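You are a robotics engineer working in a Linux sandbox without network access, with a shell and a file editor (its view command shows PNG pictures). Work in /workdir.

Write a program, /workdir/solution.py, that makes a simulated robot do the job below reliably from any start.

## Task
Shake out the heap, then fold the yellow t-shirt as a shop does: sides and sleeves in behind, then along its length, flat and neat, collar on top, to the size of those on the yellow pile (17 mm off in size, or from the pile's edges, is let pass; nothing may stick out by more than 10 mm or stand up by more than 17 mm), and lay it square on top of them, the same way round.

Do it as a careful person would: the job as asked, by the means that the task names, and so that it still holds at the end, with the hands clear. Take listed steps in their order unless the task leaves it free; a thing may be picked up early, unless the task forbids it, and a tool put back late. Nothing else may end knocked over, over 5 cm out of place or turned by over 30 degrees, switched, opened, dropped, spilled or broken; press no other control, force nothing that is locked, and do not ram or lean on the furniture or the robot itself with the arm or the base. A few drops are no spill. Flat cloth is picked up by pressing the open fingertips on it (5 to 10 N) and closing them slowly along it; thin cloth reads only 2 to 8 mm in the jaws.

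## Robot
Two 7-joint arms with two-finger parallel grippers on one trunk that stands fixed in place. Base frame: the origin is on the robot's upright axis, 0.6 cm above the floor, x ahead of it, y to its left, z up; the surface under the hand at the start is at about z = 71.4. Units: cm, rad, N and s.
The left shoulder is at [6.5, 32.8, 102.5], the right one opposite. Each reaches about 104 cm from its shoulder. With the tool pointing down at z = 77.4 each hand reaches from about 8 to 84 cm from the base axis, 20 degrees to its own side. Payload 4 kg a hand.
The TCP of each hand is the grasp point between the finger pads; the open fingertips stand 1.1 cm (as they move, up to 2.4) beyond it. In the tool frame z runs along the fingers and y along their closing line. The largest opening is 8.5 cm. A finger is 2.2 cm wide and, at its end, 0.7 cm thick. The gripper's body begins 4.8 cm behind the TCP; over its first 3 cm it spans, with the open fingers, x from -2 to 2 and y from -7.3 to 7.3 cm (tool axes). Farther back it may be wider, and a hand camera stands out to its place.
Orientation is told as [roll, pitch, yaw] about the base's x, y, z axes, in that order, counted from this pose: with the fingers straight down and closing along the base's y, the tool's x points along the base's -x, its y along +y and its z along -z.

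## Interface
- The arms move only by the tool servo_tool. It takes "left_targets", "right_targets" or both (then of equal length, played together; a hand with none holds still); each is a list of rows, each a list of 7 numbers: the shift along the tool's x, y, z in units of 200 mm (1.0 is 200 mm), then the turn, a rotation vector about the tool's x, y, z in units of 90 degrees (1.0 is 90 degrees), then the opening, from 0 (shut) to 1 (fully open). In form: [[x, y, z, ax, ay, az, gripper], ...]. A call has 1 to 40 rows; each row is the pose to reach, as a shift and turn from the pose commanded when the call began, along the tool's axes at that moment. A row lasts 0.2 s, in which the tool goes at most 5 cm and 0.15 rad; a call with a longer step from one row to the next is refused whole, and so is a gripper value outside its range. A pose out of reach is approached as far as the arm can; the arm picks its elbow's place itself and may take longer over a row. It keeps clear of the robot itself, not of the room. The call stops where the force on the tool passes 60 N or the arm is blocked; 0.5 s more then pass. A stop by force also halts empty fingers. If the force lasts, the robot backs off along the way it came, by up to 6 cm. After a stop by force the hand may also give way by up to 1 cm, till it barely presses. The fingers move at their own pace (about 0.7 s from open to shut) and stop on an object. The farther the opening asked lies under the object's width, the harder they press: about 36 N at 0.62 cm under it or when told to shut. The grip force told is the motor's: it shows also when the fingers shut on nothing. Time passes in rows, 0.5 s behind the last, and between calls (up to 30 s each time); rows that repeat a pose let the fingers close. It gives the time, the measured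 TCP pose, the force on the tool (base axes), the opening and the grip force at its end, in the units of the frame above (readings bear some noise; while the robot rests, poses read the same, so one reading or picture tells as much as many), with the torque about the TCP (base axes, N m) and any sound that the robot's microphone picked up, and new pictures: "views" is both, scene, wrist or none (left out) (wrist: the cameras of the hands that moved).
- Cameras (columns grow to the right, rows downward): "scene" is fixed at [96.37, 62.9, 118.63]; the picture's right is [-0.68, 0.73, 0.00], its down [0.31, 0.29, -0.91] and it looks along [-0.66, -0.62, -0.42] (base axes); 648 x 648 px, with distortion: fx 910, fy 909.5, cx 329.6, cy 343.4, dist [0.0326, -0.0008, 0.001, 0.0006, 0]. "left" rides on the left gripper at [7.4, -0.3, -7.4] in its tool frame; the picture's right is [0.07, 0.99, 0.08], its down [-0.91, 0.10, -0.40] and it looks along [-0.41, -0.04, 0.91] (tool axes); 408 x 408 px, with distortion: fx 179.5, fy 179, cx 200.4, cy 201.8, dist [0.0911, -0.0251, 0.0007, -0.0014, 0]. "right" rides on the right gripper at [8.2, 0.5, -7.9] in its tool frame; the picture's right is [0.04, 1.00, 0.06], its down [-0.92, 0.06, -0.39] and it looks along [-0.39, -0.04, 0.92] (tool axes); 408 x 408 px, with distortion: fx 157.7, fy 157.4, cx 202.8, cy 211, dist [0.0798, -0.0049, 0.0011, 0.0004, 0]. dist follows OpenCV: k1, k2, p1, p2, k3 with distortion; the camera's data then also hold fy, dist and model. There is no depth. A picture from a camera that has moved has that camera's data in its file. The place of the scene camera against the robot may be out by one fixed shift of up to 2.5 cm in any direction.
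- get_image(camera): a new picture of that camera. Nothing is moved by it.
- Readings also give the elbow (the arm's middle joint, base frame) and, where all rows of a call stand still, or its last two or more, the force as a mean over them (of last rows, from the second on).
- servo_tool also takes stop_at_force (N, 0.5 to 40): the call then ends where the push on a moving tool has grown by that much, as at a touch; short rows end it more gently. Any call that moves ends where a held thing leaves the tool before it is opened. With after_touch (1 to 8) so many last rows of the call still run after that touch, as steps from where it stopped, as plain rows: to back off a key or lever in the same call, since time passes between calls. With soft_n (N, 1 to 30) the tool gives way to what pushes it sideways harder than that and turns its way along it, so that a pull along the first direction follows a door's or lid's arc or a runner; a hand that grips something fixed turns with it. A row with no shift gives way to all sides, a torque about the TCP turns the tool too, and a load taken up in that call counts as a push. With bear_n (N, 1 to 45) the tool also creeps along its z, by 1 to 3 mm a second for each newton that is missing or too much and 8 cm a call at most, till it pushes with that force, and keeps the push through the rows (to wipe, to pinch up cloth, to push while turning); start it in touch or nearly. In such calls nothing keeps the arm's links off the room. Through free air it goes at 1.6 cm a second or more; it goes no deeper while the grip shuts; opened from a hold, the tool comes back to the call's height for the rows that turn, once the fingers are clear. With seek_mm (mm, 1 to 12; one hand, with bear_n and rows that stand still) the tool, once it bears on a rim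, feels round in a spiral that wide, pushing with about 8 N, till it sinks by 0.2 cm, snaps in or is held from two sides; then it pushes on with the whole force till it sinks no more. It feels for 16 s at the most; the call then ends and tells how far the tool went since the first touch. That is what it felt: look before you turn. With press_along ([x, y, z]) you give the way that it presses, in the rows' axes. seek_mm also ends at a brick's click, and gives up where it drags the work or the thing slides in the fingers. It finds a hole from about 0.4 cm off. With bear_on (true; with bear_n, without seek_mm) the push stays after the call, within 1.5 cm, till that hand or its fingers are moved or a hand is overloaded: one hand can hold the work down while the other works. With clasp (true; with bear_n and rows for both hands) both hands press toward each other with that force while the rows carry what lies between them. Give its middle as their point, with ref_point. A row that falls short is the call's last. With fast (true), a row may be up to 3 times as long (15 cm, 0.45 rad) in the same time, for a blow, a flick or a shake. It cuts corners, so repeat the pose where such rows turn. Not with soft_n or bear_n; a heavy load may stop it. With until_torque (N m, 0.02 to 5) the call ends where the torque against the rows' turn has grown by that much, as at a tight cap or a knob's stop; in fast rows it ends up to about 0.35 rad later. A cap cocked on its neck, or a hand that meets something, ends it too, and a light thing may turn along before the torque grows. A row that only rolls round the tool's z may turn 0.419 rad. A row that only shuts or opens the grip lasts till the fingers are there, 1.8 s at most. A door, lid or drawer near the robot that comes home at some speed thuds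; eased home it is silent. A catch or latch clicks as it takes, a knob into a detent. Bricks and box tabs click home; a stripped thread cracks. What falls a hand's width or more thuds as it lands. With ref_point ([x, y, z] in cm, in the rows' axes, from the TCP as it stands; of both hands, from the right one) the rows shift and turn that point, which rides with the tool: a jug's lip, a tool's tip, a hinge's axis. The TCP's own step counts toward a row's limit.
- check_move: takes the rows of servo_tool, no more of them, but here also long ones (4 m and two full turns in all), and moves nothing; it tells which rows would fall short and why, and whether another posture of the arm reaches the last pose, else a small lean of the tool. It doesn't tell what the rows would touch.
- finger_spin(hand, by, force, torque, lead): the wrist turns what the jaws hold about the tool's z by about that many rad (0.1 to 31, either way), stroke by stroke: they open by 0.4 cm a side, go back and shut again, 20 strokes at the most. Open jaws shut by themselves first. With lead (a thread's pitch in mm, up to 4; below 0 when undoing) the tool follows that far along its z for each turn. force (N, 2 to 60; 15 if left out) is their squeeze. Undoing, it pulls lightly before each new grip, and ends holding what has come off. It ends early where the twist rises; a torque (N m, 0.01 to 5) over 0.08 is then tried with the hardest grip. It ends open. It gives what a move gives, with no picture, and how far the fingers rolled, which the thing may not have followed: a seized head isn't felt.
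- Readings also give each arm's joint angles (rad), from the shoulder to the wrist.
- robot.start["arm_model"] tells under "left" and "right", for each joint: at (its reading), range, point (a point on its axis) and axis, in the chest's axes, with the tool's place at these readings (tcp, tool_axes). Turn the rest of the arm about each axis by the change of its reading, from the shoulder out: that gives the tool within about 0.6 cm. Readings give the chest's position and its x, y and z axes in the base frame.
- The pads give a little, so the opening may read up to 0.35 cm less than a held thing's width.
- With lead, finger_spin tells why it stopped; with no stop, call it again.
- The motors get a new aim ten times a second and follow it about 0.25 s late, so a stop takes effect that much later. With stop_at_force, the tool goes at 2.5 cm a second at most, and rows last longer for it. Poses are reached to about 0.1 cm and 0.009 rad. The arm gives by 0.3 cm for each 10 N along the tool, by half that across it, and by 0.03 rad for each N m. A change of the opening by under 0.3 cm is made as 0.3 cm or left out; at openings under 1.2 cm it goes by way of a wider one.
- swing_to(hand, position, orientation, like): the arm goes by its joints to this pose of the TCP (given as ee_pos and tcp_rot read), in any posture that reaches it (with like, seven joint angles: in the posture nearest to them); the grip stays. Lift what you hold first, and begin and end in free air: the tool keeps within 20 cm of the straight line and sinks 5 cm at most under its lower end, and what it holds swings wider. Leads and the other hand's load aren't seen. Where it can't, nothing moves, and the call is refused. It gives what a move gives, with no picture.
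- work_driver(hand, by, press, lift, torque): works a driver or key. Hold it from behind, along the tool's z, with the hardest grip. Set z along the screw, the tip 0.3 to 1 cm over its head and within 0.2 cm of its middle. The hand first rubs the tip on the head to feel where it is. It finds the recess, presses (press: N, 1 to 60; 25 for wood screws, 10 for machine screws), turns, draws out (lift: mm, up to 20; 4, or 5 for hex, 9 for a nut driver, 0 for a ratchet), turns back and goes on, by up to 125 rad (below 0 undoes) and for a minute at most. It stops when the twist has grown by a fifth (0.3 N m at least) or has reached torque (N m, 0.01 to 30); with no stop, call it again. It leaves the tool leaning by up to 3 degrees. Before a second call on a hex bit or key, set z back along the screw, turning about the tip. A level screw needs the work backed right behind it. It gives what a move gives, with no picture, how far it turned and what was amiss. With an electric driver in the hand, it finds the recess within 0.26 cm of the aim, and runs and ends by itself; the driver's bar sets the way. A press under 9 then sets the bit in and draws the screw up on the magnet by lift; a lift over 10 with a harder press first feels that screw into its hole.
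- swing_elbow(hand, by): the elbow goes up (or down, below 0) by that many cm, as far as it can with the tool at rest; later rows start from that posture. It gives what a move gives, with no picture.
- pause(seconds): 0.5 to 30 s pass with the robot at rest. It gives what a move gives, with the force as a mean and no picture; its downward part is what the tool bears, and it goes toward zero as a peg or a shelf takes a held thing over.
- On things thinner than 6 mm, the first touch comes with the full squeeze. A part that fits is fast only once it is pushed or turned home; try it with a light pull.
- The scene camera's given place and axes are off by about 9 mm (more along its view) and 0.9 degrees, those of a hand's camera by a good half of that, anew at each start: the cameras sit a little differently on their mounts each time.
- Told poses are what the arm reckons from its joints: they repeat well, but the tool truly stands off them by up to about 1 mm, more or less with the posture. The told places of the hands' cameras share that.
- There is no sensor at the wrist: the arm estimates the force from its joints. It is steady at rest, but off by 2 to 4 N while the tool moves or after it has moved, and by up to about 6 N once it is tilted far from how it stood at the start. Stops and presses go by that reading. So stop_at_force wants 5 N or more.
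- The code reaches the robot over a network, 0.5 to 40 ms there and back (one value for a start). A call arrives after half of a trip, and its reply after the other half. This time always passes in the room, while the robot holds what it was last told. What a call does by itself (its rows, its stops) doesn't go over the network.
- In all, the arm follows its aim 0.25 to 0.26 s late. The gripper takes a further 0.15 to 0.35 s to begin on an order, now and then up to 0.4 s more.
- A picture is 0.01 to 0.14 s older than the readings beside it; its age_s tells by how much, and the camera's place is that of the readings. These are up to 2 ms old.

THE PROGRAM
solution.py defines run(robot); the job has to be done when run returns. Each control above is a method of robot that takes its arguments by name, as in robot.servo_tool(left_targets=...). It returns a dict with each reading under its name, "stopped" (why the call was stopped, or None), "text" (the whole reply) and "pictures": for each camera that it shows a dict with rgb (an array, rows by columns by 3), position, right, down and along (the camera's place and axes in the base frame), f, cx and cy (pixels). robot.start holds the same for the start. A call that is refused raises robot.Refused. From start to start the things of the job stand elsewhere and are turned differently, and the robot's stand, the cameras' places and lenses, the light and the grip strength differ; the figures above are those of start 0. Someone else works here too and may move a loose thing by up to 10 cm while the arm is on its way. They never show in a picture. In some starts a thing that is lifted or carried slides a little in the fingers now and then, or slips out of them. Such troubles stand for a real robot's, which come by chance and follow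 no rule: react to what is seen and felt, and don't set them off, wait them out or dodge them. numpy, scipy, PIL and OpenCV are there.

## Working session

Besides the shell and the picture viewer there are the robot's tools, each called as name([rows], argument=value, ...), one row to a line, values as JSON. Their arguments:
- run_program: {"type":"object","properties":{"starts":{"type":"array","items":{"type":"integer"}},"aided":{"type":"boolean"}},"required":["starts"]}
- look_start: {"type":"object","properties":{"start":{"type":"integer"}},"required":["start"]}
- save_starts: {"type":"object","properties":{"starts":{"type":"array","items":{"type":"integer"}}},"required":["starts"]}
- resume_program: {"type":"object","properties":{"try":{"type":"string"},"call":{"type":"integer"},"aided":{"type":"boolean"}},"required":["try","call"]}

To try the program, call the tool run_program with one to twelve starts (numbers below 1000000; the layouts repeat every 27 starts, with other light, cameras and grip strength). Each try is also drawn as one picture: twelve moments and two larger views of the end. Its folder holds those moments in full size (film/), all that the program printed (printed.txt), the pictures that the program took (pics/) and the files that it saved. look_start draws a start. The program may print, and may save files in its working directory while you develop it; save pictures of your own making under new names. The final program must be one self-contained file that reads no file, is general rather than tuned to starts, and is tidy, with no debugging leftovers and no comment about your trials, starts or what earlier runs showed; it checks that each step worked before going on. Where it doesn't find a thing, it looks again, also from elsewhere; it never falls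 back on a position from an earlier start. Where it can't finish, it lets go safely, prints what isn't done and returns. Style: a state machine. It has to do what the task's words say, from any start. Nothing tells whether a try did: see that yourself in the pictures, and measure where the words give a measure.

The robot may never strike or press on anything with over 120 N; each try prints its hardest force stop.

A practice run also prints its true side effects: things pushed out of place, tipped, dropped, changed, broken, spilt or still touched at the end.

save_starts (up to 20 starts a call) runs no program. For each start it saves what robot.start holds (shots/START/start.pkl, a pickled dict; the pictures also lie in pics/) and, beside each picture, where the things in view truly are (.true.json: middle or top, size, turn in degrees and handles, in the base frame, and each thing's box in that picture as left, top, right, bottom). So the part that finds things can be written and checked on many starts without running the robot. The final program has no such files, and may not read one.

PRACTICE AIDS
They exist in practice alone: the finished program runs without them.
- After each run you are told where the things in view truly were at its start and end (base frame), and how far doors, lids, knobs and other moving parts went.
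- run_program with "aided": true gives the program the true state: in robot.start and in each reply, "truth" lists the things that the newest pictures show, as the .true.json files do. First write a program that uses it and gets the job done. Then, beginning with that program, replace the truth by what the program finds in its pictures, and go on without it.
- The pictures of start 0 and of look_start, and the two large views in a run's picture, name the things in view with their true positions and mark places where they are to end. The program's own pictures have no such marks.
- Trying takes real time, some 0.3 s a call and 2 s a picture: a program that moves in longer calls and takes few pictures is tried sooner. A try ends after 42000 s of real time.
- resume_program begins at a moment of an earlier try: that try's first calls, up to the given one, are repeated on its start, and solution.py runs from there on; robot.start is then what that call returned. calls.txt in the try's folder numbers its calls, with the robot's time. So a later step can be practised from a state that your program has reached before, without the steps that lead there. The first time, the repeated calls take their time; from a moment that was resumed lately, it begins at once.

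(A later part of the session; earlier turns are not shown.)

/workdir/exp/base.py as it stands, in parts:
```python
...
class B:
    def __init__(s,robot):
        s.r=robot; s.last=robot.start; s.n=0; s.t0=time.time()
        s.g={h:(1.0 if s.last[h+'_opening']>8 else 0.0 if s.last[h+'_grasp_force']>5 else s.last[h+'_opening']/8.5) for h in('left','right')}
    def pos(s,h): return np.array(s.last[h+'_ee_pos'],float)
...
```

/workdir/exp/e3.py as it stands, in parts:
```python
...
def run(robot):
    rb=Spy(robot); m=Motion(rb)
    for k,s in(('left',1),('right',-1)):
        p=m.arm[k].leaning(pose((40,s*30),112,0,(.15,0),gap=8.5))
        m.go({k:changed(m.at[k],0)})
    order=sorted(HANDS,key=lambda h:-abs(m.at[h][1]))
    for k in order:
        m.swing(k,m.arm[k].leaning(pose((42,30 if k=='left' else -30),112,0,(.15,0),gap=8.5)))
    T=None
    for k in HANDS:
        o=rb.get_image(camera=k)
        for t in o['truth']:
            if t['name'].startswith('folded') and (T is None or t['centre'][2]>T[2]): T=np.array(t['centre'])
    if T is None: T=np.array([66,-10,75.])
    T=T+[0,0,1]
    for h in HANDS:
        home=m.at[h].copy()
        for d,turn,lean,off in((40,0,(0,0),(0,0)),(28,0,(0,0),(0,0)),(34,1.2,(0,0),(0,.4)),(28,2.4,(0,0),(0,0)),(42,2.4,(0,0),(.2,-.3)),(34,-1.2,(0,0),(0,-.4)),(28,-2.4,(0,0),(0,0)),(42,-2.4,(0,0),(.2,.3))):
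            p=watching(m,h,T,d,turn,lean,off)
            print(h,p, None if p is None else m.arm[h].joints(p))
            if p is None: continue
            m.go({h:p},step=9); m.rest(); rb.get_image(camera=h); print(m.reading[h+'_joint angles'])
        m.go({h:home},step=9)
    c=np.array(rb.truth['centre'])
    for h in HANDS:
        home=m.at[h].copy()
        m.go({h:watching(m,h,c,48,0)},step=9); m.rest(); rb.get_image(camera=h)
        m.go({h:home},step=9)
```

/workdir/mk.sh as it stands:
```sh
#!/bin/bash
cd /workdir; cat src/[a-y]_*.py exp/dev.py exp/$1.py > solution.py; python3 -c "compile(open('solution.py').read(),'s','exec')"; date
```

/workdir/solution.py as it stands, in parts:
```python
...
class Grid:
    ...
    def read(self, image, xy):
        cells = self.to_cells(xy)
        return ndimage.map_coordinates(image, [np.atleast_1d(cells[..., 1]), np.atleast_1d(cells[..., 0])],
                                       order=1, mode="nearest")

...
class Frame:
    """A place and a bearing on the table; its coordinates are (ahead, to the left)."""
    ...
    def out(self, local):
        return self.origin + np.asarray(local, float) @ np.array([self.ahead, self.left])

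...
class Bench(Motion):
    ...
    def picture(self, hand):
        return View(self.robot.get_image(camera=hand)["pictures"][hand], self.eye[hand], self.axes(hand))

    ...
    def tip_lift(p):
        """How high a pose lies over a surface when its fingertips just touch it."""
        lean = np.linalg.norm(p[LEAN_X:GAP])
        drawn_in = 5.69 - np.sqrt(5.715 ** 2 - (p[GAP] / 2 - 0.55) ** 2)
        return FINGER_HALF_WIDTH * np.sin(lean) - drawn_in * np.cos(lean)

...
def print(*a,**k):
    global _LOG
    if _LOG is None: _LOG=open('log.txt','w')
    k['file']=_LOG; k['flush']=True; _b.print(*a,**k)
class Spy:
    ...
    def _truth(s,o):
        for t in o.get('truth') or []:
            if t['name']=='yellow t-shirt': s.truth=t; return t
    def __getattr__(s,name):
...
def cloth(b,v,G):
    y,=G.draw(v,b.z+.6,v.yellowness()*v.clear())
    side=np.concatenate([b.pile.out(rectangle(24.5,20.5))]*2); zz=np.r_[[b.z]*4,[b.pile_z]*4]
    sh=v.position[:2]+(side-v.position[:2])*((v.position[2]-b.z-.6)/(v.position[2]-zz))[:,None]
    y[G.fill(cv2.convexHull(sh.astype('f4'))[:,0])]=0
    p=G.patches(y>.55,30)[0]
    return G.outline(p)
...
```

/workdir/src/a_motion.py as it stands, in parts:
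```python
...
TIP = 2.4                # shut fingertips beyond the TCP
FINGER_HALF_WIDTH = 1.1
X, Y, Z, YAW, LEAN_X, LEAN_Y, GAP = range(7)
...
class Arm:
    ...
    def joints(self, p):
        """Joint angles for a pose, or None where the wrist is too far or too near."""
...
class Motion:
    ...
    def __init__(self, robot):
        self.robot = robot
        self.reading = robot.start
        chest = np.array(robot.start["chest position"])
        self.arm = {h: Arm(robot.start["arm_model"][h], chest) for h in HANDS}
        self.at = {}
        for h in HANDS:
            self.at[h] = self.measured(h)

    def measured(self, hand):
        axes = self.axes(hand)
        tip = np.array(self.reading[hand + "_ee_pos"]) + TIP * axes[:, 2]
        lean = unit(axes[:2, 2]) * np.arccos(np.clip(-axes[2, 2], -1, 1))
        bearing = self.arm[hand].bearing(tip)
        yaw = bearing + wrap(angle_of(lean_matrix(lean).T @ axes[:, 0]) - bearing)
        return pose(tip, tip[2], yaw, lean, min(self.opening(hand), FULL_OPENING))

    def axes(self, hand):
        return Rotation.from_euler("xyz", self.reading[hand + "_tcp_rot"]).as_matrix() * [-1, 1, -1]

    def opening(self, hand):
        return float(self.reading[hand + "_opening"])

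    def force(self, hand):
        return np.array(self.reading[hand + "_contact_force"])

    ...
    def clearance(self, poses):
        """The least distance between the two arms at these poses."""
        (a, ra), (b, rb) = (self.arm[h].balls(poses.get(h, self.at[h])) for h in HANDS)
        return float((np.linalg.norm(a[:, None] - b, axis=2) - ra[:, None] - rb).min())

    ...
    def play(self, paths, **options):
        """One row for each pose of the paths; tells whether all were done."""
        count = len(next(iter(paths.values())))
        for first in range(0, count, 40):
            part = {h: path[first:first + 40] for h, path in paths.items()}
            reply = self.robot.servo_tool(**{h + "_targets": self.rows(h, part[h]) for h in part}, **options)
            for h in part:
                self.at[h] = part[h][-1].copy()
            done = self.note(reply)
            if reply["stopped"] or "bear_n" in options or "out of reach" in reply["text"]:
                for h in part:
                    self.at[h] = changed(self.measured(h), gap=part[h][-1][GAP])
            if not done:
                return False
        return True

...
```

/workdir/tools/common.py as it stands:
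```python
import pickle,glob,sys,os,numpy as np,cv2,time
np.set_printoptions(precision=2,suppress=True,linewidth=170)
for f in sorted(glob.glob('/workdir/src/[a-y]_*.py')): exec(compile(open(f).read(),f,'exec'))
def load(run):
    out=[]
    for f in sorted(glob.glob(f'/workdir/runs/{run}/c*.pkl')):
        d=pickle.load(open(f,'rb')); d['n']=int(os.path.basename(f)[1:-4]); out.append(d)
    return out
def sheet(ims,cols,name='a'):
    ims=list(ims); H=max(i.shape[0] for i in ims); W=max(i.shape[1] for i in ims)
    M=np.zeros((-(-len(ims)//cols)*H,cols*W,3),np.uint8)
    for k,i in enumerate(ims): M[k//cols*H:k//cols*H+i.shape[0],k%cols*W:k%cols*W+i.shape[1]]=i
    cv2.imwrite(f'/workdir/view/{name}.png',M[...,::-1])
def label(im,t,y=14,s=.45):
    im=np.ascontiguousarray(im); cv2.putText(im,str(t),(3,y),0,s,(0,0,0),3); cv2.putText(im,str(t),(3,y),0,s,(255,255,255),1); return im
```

```bash
cd /workdir; sed -i 's/^FINGER_HALF_WIDTH = 1.1/FINGER_HALF_WIDTH = 1.1\nCAMERA = np.array([8.0, 0.0, -7.8])      # roughly where a hand carries its camera/' src/a_motion.py
cat > tools/lint.py <<'E'
import ast,sys,builtins,symtable,re
src=open(sys.argv[1]).read(); top=symtable.symtable(src,'s','exec')
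G={s.get_name() for s in top.get_symbols() if s.is_assigned() or s.is_imported() or s.is_namespace()}|set(dir(builtins))
def walk(t):
    for s in t.get_symbols():
        if s.is_global() and s.is_referenced() and s.get_name() not in G: print('UNDEFINED',s.get_name(),'in',t.get_name())
    for c in t.get_children(): walk(c)
walk(top)
tree=ast.parse(src); have=set()
for n in ast.walk(tree):
    if isinstance(n,ast.FunctionDef): have.add(n.name)
    if isinstance(n,ast.Attribute) and isinstance(n.ctx,ast.Store): have.add(n.attr)
    if isinstance(n,ast.ClassDef): have|={t.id for a in n.body if isinstance(a,ast.Assign) for t in ast.walk(a) if isinstance(t,ast.Name)}
for n in ast.walk(tree):
    if isinstance(n,ast.Attribute) and isinstance(n.value,ast.Name) and n.value.id=='self' and n.attr not in have: print('NO ATTR',n.attr,n.lineno)
if len(sys.argv)>2:
    for name in sorted(have|(G-set(dir(builtins)))):
        if len(re.findall(r'\b'+name+r'\b',src))<2: print('unused',name)
E
cat > tools/mock.py <<'E'
"""Kinematic stand-in for the robot with a flat drawn scene; only for finding slips in the code."""
import pickle,json,sys,os,runpy,numpy as np,cv2,time
from scipy.spatial.transform import Rotation as Rot
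def hd(a): return np.array([np.cos(a),np.sin(a)])
def tf(o,a,P): return np.array(o[:2])+np.array(P,float)@np.array([hd(a),hd(a+np.pi/2)])
def rect(l,w): return np.array([[1,1],[1,-1],[-1,-1],[-1,1]])*[l/2,w/2]
HALF=[(0,0),(0,15),(25,15),(22.5,19),(32,23),(38,9),(40,5),(38.5,0)]
TEE=np.array(HALF+[(x,-y) for x,y in HALF[-2:0:-1]])-[20,0]
class Mock:
    class Refused(Exception): pass
    def __init__(s,start,S):
        s.S=S; s.start=d=pickle.load(open(f'/workdir/shots/{start}/start.pkl','rb'))
        L=json.load(open('/workdir/tools/layouts.json'))[str(start%27)]; s.L=L; s.z=L['z']
        s.p={h:np.array(d[h+'_ee_pos']) for h in('left','right')}; s.R={h:Rot.from_euler('xyz',d[h+'_tcp_rot']).as_matrix()*[-1,1,-1] for h in s.p}; s.g={h:1. for h in s.p}
        s.t=0; s.arm={h:S['Arm'](d['arm_model'][h],np.array(d['chest position'])) for h in s.p}
        s.cloth=[tf(L['heap'],0,[hd(a)*(9+2*np.sin(3*a)) for a in np.arange(0,6.2,.3)])]; s.corners=s.cloth[0][:4]; s.face=None; s.on_release=None; s.rays={}; s.warn=[]
    def flat(s,o,a,face=False):
        s.cloth=[tf(o,a,TEE)]; s.corners=s.cloth[0][[1,-1,-4,4]]; s.face=(tf(o,a,[9,0]),a) if face else None
    def reply(s,**k):
        o=dict(stopped=None,text='',time=round(s.t,1),pictures={})
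        d=s.p['left']-s.p['right']; T=max(0,np.linalg.norm(d)-40)*2*(s.g['left']+s.g['right']<.02)
        for h in s.p:
            o[h+'_ee_pos']=s.p[h].round(2).tolist(); o[h+'_tcp_rot']=Rot.from_matrix(s.R[h]*[-1,1,-1]).as_euler('xyz').round(3).tolist()
            o[h+'_contact_force']=((1 if h=='right' else -1)*T*d/np.linalg.norm(d)).round(1).tolist(); o[h+'_opening']=round(max(.3,s.g[h]*8.5),2); o[h+'_grasp_force']=0; o[h+'_joint angles']=[0]*7
        return o
    def aspose(s,h):
        m=object.__new__(s.S['Motion']); m.reading=s.reply(); m.arm=s.arm; return m,m.measured(h)
    def servo_tool(s,**k):
        R={h:np.array(k[h+'_targets']) for h in s.p if h+'_targets' in k}; n={len(r) for r in R.values()}; assert len(n)==1 and 1<=min(n)<=40
        json.dumps(k); f=3 if k.get('fast') else 1; p0=dict(s.p); R0=dict(s.R)
        for i in range(min(n)):
            for h,r in R.items():
                p=p0[h]+R0[h]@r[i,:3]*20; Q=R0[h]@Rot.from_rotvec(r[i,3:6]*np.pi/2).as_matrix()
                if np.linalg.norm(p-s.p[h])>5*f or Rot.from_matrix(Q.T@s.R[h]).magnitude()>.15*f or not 0<=r[i,6]<=1: s.p=p0; s.R=R0; s.warn.append('REFUSED step'); raise s.Refused('step too long')
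                if s.g[h]<.01 and r[i,6]>.1 and s.on_release: s.on_release(s,h)
                s.p[h],s.R[h],s.g[h]=p,Q,r[i,6]
            P={h:s.aspose(h)[1] for h in s.p}; m=s.aspose('left')[0]; m.at=P
            for h in R:
                q=s.arm[h].joints(P[h]); W=np.linalg.norm(s.p[h]-31*s.R[h][:,2]-s.arm[h].shoulder)
                if (q is None and not 25<W<73.3) or (q is not None and (np.abs(q)>s.arm[h].limits+.02).any()): s.warn.append(f'reach {h} t={s.t:.1f} {P[h].round(2)} {W:.1f} {q}')
                if P[h][2]<s.z-1: s.warn.append(f'low {h} {P[h]}')
            if m.clearance(P)<0: s.warn.append(f'clash t={s.t:.1f} {m.clearance(P):.1f}')
            s.t+=.2
        if 'bear_n' in k:
            for h in R:
                P=s.aspose(h)[1]; dz=P[2]-s.S['Bench'].tip_lift(P)-s.z
                if dz<3: s.p[h]=s.p[h]-s.R[h][:,2]*dz/s.R[h][2,2]
        s.t+=.5; return s.reply()
    def swing_to(s,hand,position,orientation,like=None):
        s.p[hand]=np.array(position); s.R[hand]=Rot.from_euler('xyz',orientation).as_matrix()*[-1,1,-1]; s.t+=5; return s.reply()
    def pause(s,seconds): s.t+=seconds; return s.reply()
    def get_image(s,camera):
        h=camera; p=dict(s.start['pictures'][h]); R0=Rot.from_euler('xyz',s.start[h+'_tcp_rot']).as_matrix()*[-1,1,-1]; M=s.R[h]@R0.T
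        p['position']=s.p[h]+M@(p['position']-s.start[h+'_ee_pos'])
        for a in('right','down','along'): p[a]=M@p[a]
        K=np.array([[p['f'],0,p['cx']],[0,p['fy'],p['cy']],[0,0,1]])
        if h not in s.rays: s.rays[h]=cv2.undistortPoints(np.indices((408,408))[::-1].reshape(2,-1).T[:,None].astype('f8').copy(),K,p['dist']).reshape(408,408,2)
        r=s.rays[h][...,:1]*p['right']+s.rays[h][...,1:]*p['down']+p['along']; L=s.L
        im=np.zeros((408,408,3),'f4')+(150,110,90)
        def layer(z,shapes):
            T=np.zeros((1100,1600,4),'u1')
            for P,c in shapes: cv2.fillPoly(T,[np.round(((np.array(P)+[0,110])*7)[:,::-1]*8).astype('i4')],(*c,255),shift=3)
            X=p['position']+r*((z-p['position'][2])/np.minimum(r[...,2:],-1e-3))
            o=cv2.remap(cv2.blur(T,(3,3)),((X[...,1]+110)*7).astype('f4'),(X[...,0]*7).astype('f4'),cv2.INTER_LINEAR).astype('f4')
            im[:]=im*(1-o[...,3:]/255)+o[...,:3]
        C=lambda c,r:[np.array(c)+r*hd(a) for a in np.arange(0,6.28,.2)]
        def prt(o,a): return [(tf(o,a,P),c) for P,c in((rect(3.5,4.3)+(-.5,2.35),(190,50,40)),(rect(2.8,6.5)+(-3.7,-2),(190,50,40)),(C((-5,3),2.8),(50,45,40)),(C((-6.1,-3.6),1.9),(50,45,40)),(C((-5,3),1.3),(200,200,195)),(C((-6.1,-3.6),.75),(200,200,195)),(rect(2.1,2.7)+(-.5,2.35),(190,200,210)))]
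        Y=(175,140,55); E=L['edge']
        layer(s.z,[(tf(E,E[2],rect(70,124)+(35,0)),(125,125,125)),(tf(L['tray'],E[2],rect(28.4,27.4)),(110,70,55)),(tf(L['tray'],E[2],rect(16,26)+(36,-24)),(220,190,180))])
        layer(s.z+.5,[(P,Y) for P in s.cloth]+(prt(*s.face) if s.face else []))
        pl=L['pile']; layer(s.z+3.7,[(tf(pl,pl[2],rect(21.4,18)),Y)]+prt(pl,pl[2]))
        p['rgb']=np.clip(im+np.random.randn(408,408,3),0,255).astype('u1')
        c3=np.c_[s.corners,[s.z]*4].round(1).tolist()
        return dict(stopped=None,text='taken',pictures={h:p},truth=[dict(name='yellow t-shirt',own_corners=c3,neck=c3[0],lies_open=0,top_z=0,centre=c3[0])])
if __name__=='__main__':
    os.makedirs('/tmp/mock',exist_ok=True); os.chdir('/tmp/mock')
    for st in map(int,sys.argv[1:]):
        os.system('rm -f /tmp/mock/*')
        S=runpy.run_path('/workdir/solution.py'); m=Mock(st,S); t0=time.time()
        def rel(s,h):
            if s.g['left']+s.g['right']<.02:
                a=s.L['edge'][2]; s.flat((s.p['left']+s.p['right'])[:2]/2-19*hd(a),a+np.pi)
        m.on_release=rel
        S['run'](m); print(st,'t=%.0f cpu=%.0f'%(m.t,time.time()-t0),len(m.warn),*m.warn[::max(1,len(m.warn)//4)][:5],sep='\n   ' if m.warn else ' ')
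E
python3 - <<'E'
import json,glob,numpy as np,pickle
exec(open('/workdir/tools/common.py').read())
L={}
for s in range(27):
    th=[t for f in glob.glob(f'/workdir/shots/{s}/pics/*.true.json') for t in json.load(open(f))['things']]+[t for d in load(f'005_start{s}') for t in d['truth']]
    g=lambda n:[t for t in th if t['name']==n]
    if not g('welcome tray') or not g('folded yellow t-shirt'): print('skip',s,end=' '); continue
    tr=g('welcome tray')[0]; pl=max(g('folded yellow t-shirt'),key=lambda t:t['centre'][2]); a=np.radians(tr['yaw']+90)
    L[s]=dict(z=tr['foot_top_z'][0],heap=g('yellow t-shirt')[0]['centre'][:2],tray=tr['centre'][:2],pile=[*pl['centre'][:2],np.radians(pl['yaw']+90)],edge=[*Frame(tr['centre'],a).out((-17,-43)),a])
json.dump(L,open('/workdir/tools/layouts.json','w'))
E
sed -i 's#python3 -c "compile.*"; date#python3 tools/lint.py solution.py; date#' mk.sh; ./mk.sh e4; python3 tools/mock.py 0 3 5 8 12 22 2>&1 | cut -c1-200 | tail -50
```

```text
skip 0 skip 1 skip 5 skip 14 skip 15 skip 16 skip 18 skip 23 skip 26 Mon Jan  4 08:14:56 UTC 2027
Traceback (most recent call last):
  File "/workdir/tools/mock.py", line 79, in <module>
    S=runpy.run_path('/workdir/solution.py'); m=Mock(st,S); t0=time.time()
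                                                ~~~~^^^^^^
  File "/workdir/tools/mock.py", line 13, in __init__
    L=json.load(open('/workdir/tools/layouts.json'))[str(start%27)]; s.L=L; s.z=L['z']
      ~~~~~~~~~~~~~~~~~~~~~~~~~~~~~~~~~~~~~~~~~~~~~~^^^^^^^^^^^^^^^
KeyError: '0'
```

```bash
cd /workdir && ls -la . src exp tools runs && wc -l src/* exp/* tools/* && cat src/a_motion.py
```

```text
.:
total 88
drwxr-xr-x 10 agent agent  4096 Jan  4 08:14 .
drwxr-xr-x 22 root  root   4096 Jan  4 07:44 ..
drwxr-xr-x  2 agent agent  4096 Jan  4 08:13 exp
-rwxr-xr-x  1 agent agent   120 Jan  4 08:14 mk.sh
drwxr-xr-x  2 agent agent  4096 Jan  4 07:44 pics
drwxr-xr-x 24 agent agent  4096 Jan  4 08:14 runs
drwxr-xr-x 29 agent agent  4096 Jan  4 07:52 shots
-rw-r--r--  1 agent agent 41391 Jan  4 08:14 solution.py
drwxr-xr-x  2 agent agent  4096 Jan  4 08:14 src
drwxr-xr-x  3 agent agent  4096 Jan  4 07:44 start0
drwxr-xr-x  2 agent agent  4096 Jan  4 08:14 tools
drwxr-xr-x  2 agent agent  4096 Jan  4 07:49 view

exp:
total 36
drwxr-xr-x  2 agent agent 4096 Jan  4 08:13 .
drwxr-xr-x 10 agent agent 4096 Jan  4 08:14 ..
-rw-r--r--  1 agent agent 2672 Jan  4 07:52 base.py
-rw-r--r--  1 agent agent 4071 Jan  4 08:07 dev.py
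-rw-r--r--  1 agent agent  771 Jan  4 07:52 e1.py
-rw-r--r--  1 agent agent 2579 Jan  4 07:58 e2.py
-rw-r--r--  1 agent agent 1682 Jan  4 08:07 e3.py
-rw-r--r--  1 agent agent 4239 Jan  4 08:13 e4.py

runs:
total 96
drwxr-xr-x 24 agent agent 4096 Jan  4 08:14 .
drwxr-xr-x 10 agent agent 4096 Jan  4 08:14 ..
drwxr-xr-x  4 agent agent 4096 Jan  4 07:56 003_start0
drwxr-xr-x  4 agent agent 4096 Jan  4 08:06 004_start0
drwxr-xr-x  4 agent agent 4096 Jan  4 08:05 004_start22
drwxr-xr-x  4 agent agent 4096 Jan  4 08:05 004_start9
drwxr-xr-x  4 agent agent 4096 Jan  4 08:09 005_start0
drwxr-xr-x  4 agent agent 4096 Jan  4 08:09 005_start11
drwxr-xr-x  4 agent agent 4096 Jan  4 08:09 005_start12
drwxr-xr-x  4 agent agent 4096 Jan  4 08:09 005_start18
drwxr-xr-x  4 agent agent 4096 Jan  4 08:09 005_start2
drwxr-xr-x  4 agent agent 4096 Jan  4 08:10 005_start20
drwxr-xr-x  4 agent agent 4096 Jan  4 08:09 005_start21
drwxr-xr-x  4 agent agent 4096 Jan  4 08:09 005_start23
drwxr-xr-x  4 agent agent 4096 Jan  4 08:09 005_start3
drwxr-xr-x  4 agent agent 4096 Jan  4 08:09 005_start4
drwxr-xr-x  4 agent agent 4096 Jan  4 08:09 005_start5
drwxr-xr-x  4 agent agent 4096 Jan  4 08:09 005_start8
drwxr-xr-x  4 agent agent 4096 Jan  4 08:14 006_start0
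drwxr-xr-x  4 agent agent 4096 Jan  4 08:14 006_start12
drwxr-xr-x  4 agent agent 4096 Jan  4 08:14 006_start22
drwxr-xr-x  4 agent agent 4096 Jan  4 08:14 006_start3
drwxr-xr-x  4 agent agent 4096 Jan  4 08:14 006_start5
drwxr-xr-x  4 agent agent 4096 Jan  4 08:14 006_start8

src:
total 48
drwxr-xr-x  2 agent agent  4096 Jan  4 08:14 .
drwxr-xr-x 10 agent agent  4096 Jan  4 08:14 ..
-rw-r--r--  1 agent agent 10285 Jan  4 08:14 a_motion.py
-rw-r--r--  1 agent agent 12648 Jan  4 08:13 b_vision.py
-rw-r--r--  1 agent agent 10148 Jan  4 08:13 m_bench.py

tools:
total 56
drwxr-xr-x  2 agent agent 4096 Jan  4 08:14 .
drwxr-xr-x 10 agent agent 4096 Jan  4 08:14 ..
-rw-r--r--  1 agent agent  883 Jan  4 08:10 common.py
-rw-r--r--  1 agent agent  892 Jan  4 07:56 kin0.py
-rw-r--r--  1 agent agent 3130 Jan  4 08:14 layouts.json
-rw-r--r--  1 agent agent 1096 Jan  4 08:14 lint.py
-rw-r--r--  1 agent agent 6534 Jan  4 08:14 mock.py
-rw-r--r--  1 agent agent  640 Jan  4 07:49 mont.py
-rw-r--r--  1 agent agent  798 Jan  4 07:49 summ.py
-rw-r--r--  1 agent agent 2532 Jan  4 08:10 t_ba.py
-rw-r--r--  1 agent agent 1161 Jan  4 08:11 t_col.py
-rw-r--r--  1 agent agent 1445 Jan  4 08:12 t_map.py
-rw-r--r--  1 agent agent 1863 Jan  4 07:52 top.py
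  250 src/a_motion.py
  270 src/b_vision.py
  209 src/m_bench.py
   46 exp/base.py
   45 exp/dev.py
   18 exp/e1.py
   48 exp/e2.py
   36 exp/e3.py
   74 exp/e4.py
   15 tools/common.py
   21 tools/kin0.py
    0 tools/layouts.json
   18 tools/lint.py
   84 tools/mock.py
   14 tools/mont.py
   15 tools/summ.py
   43 tools/t_ba.py
   20 tools/t_col.py
   22 tools/t_map.py
   36 tools/top.py
 1284 total
import numpy as np
import cv2
from scipy import ndimage, optimize
from scipy.spatial.transform import Rotation

HANDS = ("left", "right")
FULL_OPENING = 8.5
TIP = 2.4                # shut fingertips beyond the TCP
FINGER_HALF_WIDTH = 1.1
CAMERA = np.array([8.0, 0.0, -7.8])      # roughly where a hand carries its camera
X, Y, Z, YAW, LEAN_X, LEAN_Y, GAP = range(7)


class Trouble(Exception):
    """A step could not be done."""


def unit(v):
    v = np.asarray(v, float)
    return v / max(np.linalg.norm(v), 1e-9)


def heading(angle):
    return np.array([np.cos(angle), np.sin(angle)])


def angle_of(v):
    return float(np.arctan2(v[1], v[0]))


def across(v):
    """The plane vector v turned a quarter turn to the left."""
    return np.array([-v[1], v[0]])


def wrap(angle):
    return (angle + np.pi) % (2 * np.pi) - np.pi


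def other(hand):
    return "right" if hand == "left" else "left"


def pose(xy, z, yaw, lean=(0.0, 0.0), gap=0.0):
    """Place of the shut fingertips, bearing of the camera's side, lean of the fingers, opening."""
    return np.array([xy[0], xy[1], z, yaw, lean[0], lean[1], gap], float)


def changed(p, dz=0.0, gap=None, shift=(0.0, 0.0)):
    q = p.copy()
    q[:3] += (shift[0], shift[1], dz)
    if gap is not None:
        q[GAP] = gap
    return q


def lean_matrix(lean):
    return cv2.Rodrigues(np.array([lean[1], -lean[0], 0.0]))[0]


def tool_frame(p):
    """TCP and tool axes (columns) of a pose."""
    c, s = heading(p[YAW])
    axes = lean_matrix(p[LEAN_X:GAP]) @ np.array([[c, s, 0], [s, -c, 0], [0, 0, -1]])
    return p[:3] - TIP * axes[:, 2], axes


class Arm:
    """What one arm reaches with its elbow up."""

    def __init__(self, model, chest):
        points = np.array(model["point"]) + chest
        self.shoulder = np.array([points[0, 0], points[0, 1], points[1, 2]])
        self.upper = np.linalg.norm(points[3] - points[1])
        self.fore = np.linalg.norm(points[5] - points[3])
        self.hand = np.linalg.norm(np.array(model["tcp"]) + chest - points[5])
        self.sense = np.sign(model["axis"][0][2])
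        self.limits = np.array(model["range"])[:, 1]

    def bearing(self, xy):
        return angle_of(np.asarray(xy[:2]) - self.shoulder[:2])

    def joints(self, p):
        """Joint angles for a pose, or None where the wrist is too far or too near."""
        tcp, axes = tool_frame(p)
        wrist = tcp - self.hand * axes[:, 2] - self.shoulder
        a, b, d = self.upper, self.fore, np.linalg.norm(wrist)
        if not 27.0 < d < a + b - 1.2:
            return None
        swing = angle_of(wrist)
        elbow = np.pi - np.arccos((a * a + b * b - d * d) / (2 * a * b))
        lift = np.arccos(wrist[2] / d) - np.arccos((a * a + d * d - b * b) / (2 * a * d))
        (cs, ss), (cp, sp) = heading(swing), heading(lift + elbow)
        forearm = np.array([[cs * cp, -ss, cs * sp], [ss * cp, cs, ss * sp], [-sp, 0, cp]])
        m = forearm.T @ axes * [-1, -1, 1]
        roll, bend = np.arctan2(m[1, 2], m[0, 2]), np.arccos(np.clip(m[2, 2], -1, 1))
        spin = np.arctan2(m[2, 1], -m[2, 0])
        if abs(roll) > 2.0:
            roll, bend, spin = wrap(roll + np.pi), -bend, wrap(spin + np.pi)
        return np.array([self.sense * swing, lift, 0.0, elbow, -self.sense * roll, bend, -self.sense * spin])

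    def reaches(self, p):
        q = self.joints(p)
        return q is not None and bool(np.all(np.abs(q) < self.limits - 0.1))

    def leaning(self, p, most=1.3):
        """The pose with the least further lean away from the shoulder that is in reach, or None."""
        out = heading(self.bearing(p))
        for extra in np.arange(0.0, most + 1e-6, 0.05):
            q = p.copy()
            q[LEAN_X:GAP] += extra * out
            if self.reaches(q):
                return q
        return None

    def watching(self, target, distance, turn=0.0, aside=(0.0, 0.0)):
        """A pose whose camera has the target at that distance, clear of the fingers; or None."""
        bearing = self.bearing(target)
        offset = CAMERA + [aside[0] * distance, aside[1] * distance, distance - TIP]
        for lean in np.arange(0.0, 1.3, 0.05):
            p = pose((0, 0), 0, bearing + turn, lean * heading(bearing), FULL_OPENING)
            p[:3] = target - tool_frame(p)[1] @ offset
            if self.reaches(p):
                return p
        return None

    def balls(self, p):
        """Middles and radii of balls that cover the hand and the forearm."""
        tcp, axes = tool_frame(p)
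        finger, knuckle = 0.6 + p[GAP] / 2, 3.6 + p[GAP] / 4
        local = np.array([[0, finger, 0, 1.8], [0, -finger, 0, 1.8], [0, knuckle, -6, 2.4], [0, -knuckle, -6, 2.4],
                          [*CAMERA, 3.0], [6, 0, -16, 4.5], [-4, 0, -10, 3.5]]
                         + [[0, 0, z, 5.0] for z in (-11, -16, -21, -26, -31)])
        wrist = tcp - self.hand * axes[:, 2]
        span = np.linalg.norm(wrist - self.shoulder)
        along = (wrist - self.shoulder) / span
        foot = (self.upper ** 2 - self.fore ** 2 + span ** 2) / (2 * span)
        rise = np.sqrt(max(self.upper ** 2 - foot ** 2, 0))
        elbow = self.shoulder + foot * along + rise * unit(np.array([0, 0, 1]) - along[2] * along)
        shares = np.linspace(0.2, 1, 5)
        return (np.r_[tcp + local[:, :3] @ axes.T, wrist + np.outer(shares, elbow - wrist)],
                np.r_[local[:, 3], 5 + 0.3 * rise * shares])


class Motion:
    """Plays paths of poses on the two hands."""

    def __init__(self, robot):
        self.robot = robot
        self.reading = robot.start
        chest = np.array(robot.start["chest position"])
        self.arm = {h: Arm(robot.start["arm_model"][h], chest) for h in HANDS}
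        self.at = {}
        for h in HANDS:
            self.at[h] = self.measured(h)

    def measured(self, hand):
        axes = self.axes(hand)
        tip = np.array(self.reading[hand + "_ee_pos"]) + TIP * axes[:, 2]
        lean = unit(axes[:2, 2]) * np.arccos(np.clip(-axes[2, 2], -1, 1))
        bearing = self.arm[hand].bearing(tip)
        yaw = bearing + wrap(angle_of(lean_matrix(lean).T @ axes[:, 0]) - bearing)
        return pose(tip, tip[2], yaw, lean, min(self.opening(hand), FULL_OPENING))

    def axes(self, hand):
        return Rotation.from_euler("xyz", self.reading[hand + "_tcp_rot"]).as_matrix() * [-1, 1, -1]

    def opening(self, hand):
        return float(self.reading[hand + "_opening"])

    def force(self, hand):
        return np.array(self.reading[hand + "_contact_force"])

    def note(self, reply):
        """Keeps a reply; tells whether the hands stand where they were sent."""
        self.reading = reply
        arrived = True
        for h in HANDS:
            real = self.measured(h)
            off = np.linalg.norm(real[:3] - self.at[h][:3]) > 0.9
            off = off or np.abs(tool_frame(real)[1] - tool_frame(self.at[h])[1]).max() > 0.05
            if off:
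                self.at[h] = changed(real, gap=self.at[h][GAP])
                arrived = False
        return arrived and not reply["stopped"]

    def clearance(self, poses):
        """The least distance between the two arms at these poses."""
        (a, ra), (b, rb) = (self.arm[h].balls(poses.get(h, self.at[h])) for h in HANDS)
        return float((np.linalg.norm(a[:, None] - b, axis=2) - ra[:, None] - rb).min())

    def rows(self, hand, poses):
        origin, frame = tool_frame(self.at[hand])
        rows = []
        for p in poses:
            tcp, axes = tool_frame(p)
            turn = Rotation.from_matrix(frame.T @ axes).as_rotvec() / (np.pi / 2)
            row = [*(frame.T @ (tcp - origin) / 20.0), *turn, np.clip(p[GAP] / FULL_OPENING, 0, 1)]
            rows.append([float(v) for v in row])
        return rows

    def play(self, paths, **options):
        """One row for each pose of the paths; tells whether all were done."""
        count = len(next(iter(paths.values())))
        for first in range(0, count, 40):
            part = {h: path[first:first + 40] for h, path in paths.items()}
            reply = self.robot.servo_tool(**{h + "_targets": self.rows(h, part[h]) for h in part}, **options)
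            for h in part:
                self.at[h] = part[h][-1].copy()
            done = self.note(reply)
            if reply["stopped"] or "bear_n" in options or "out of reach" in reply["text"]:
                for h in part:
                    self.at[h] = changed(self.measured(h), gap=part[h][-1][GAP])
            if not done:
                return False
        return True

    def between(self, stations, step=4.6, turn=0.14):
        """Paths through the stations (each a dict of poses by hand) in rows of at most that step and turn."""
        hands = [h for h in HANDS if any(h in s for s in stations)]
        last = {h: self.at[h] for h in hands}
        paths = {h: [] for h in hands}
        for station in stations:
            goal = {h: station.get(h, last[h]) for h in hands}
            count = 1
            for h in hands:
                d = goal[h] - last[h]
                spin = abs(d[YAW]) + np.linalg.norm(d[LEAN_X:GAP])
                way = np.linalg.norm(d[:3]) + TIP * np.linalg.norm(d[LEAN_X:GAP])
                count = max(count, int(np.ceil(max(way / station.get("step", step), spin / turn) - 1e-6)))
            for h in hands:
                paths[h] += [last[h] + (goal[h] - last[h]) * k / count for k in range(1, count + 1)]
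            last = goal
        return paths

    def go(self, *stations, step=4.6, **options):
        if step > 5.0:
            return self.play(self.between(stations, step, 0.03 * step), fast=True, **options)
        return self.play(self.between(stations, step), **options)

    def swing(self, hand, p):
        """Goes to a pose by the joints, into the posture with the elbow up."""
        tcp, axes = tool_frame(p)
        angles = Rotation.from_matrix(axes * [-1, 1, -1]).as_euler("xyz")
        self.reading = self.robot.swing_to(hand=hand, position=tcp.tolist(), orientation=angles.tolist(),
                                           like=self.arm[hand].joints(p).tolist())
        self.at[hand] = changed(self.measured(hand), gap=self.at[hand][GAP])

    def rest(self, seconds=0.5):
        self.note(self.robot.pause(seconds=seconds))
```

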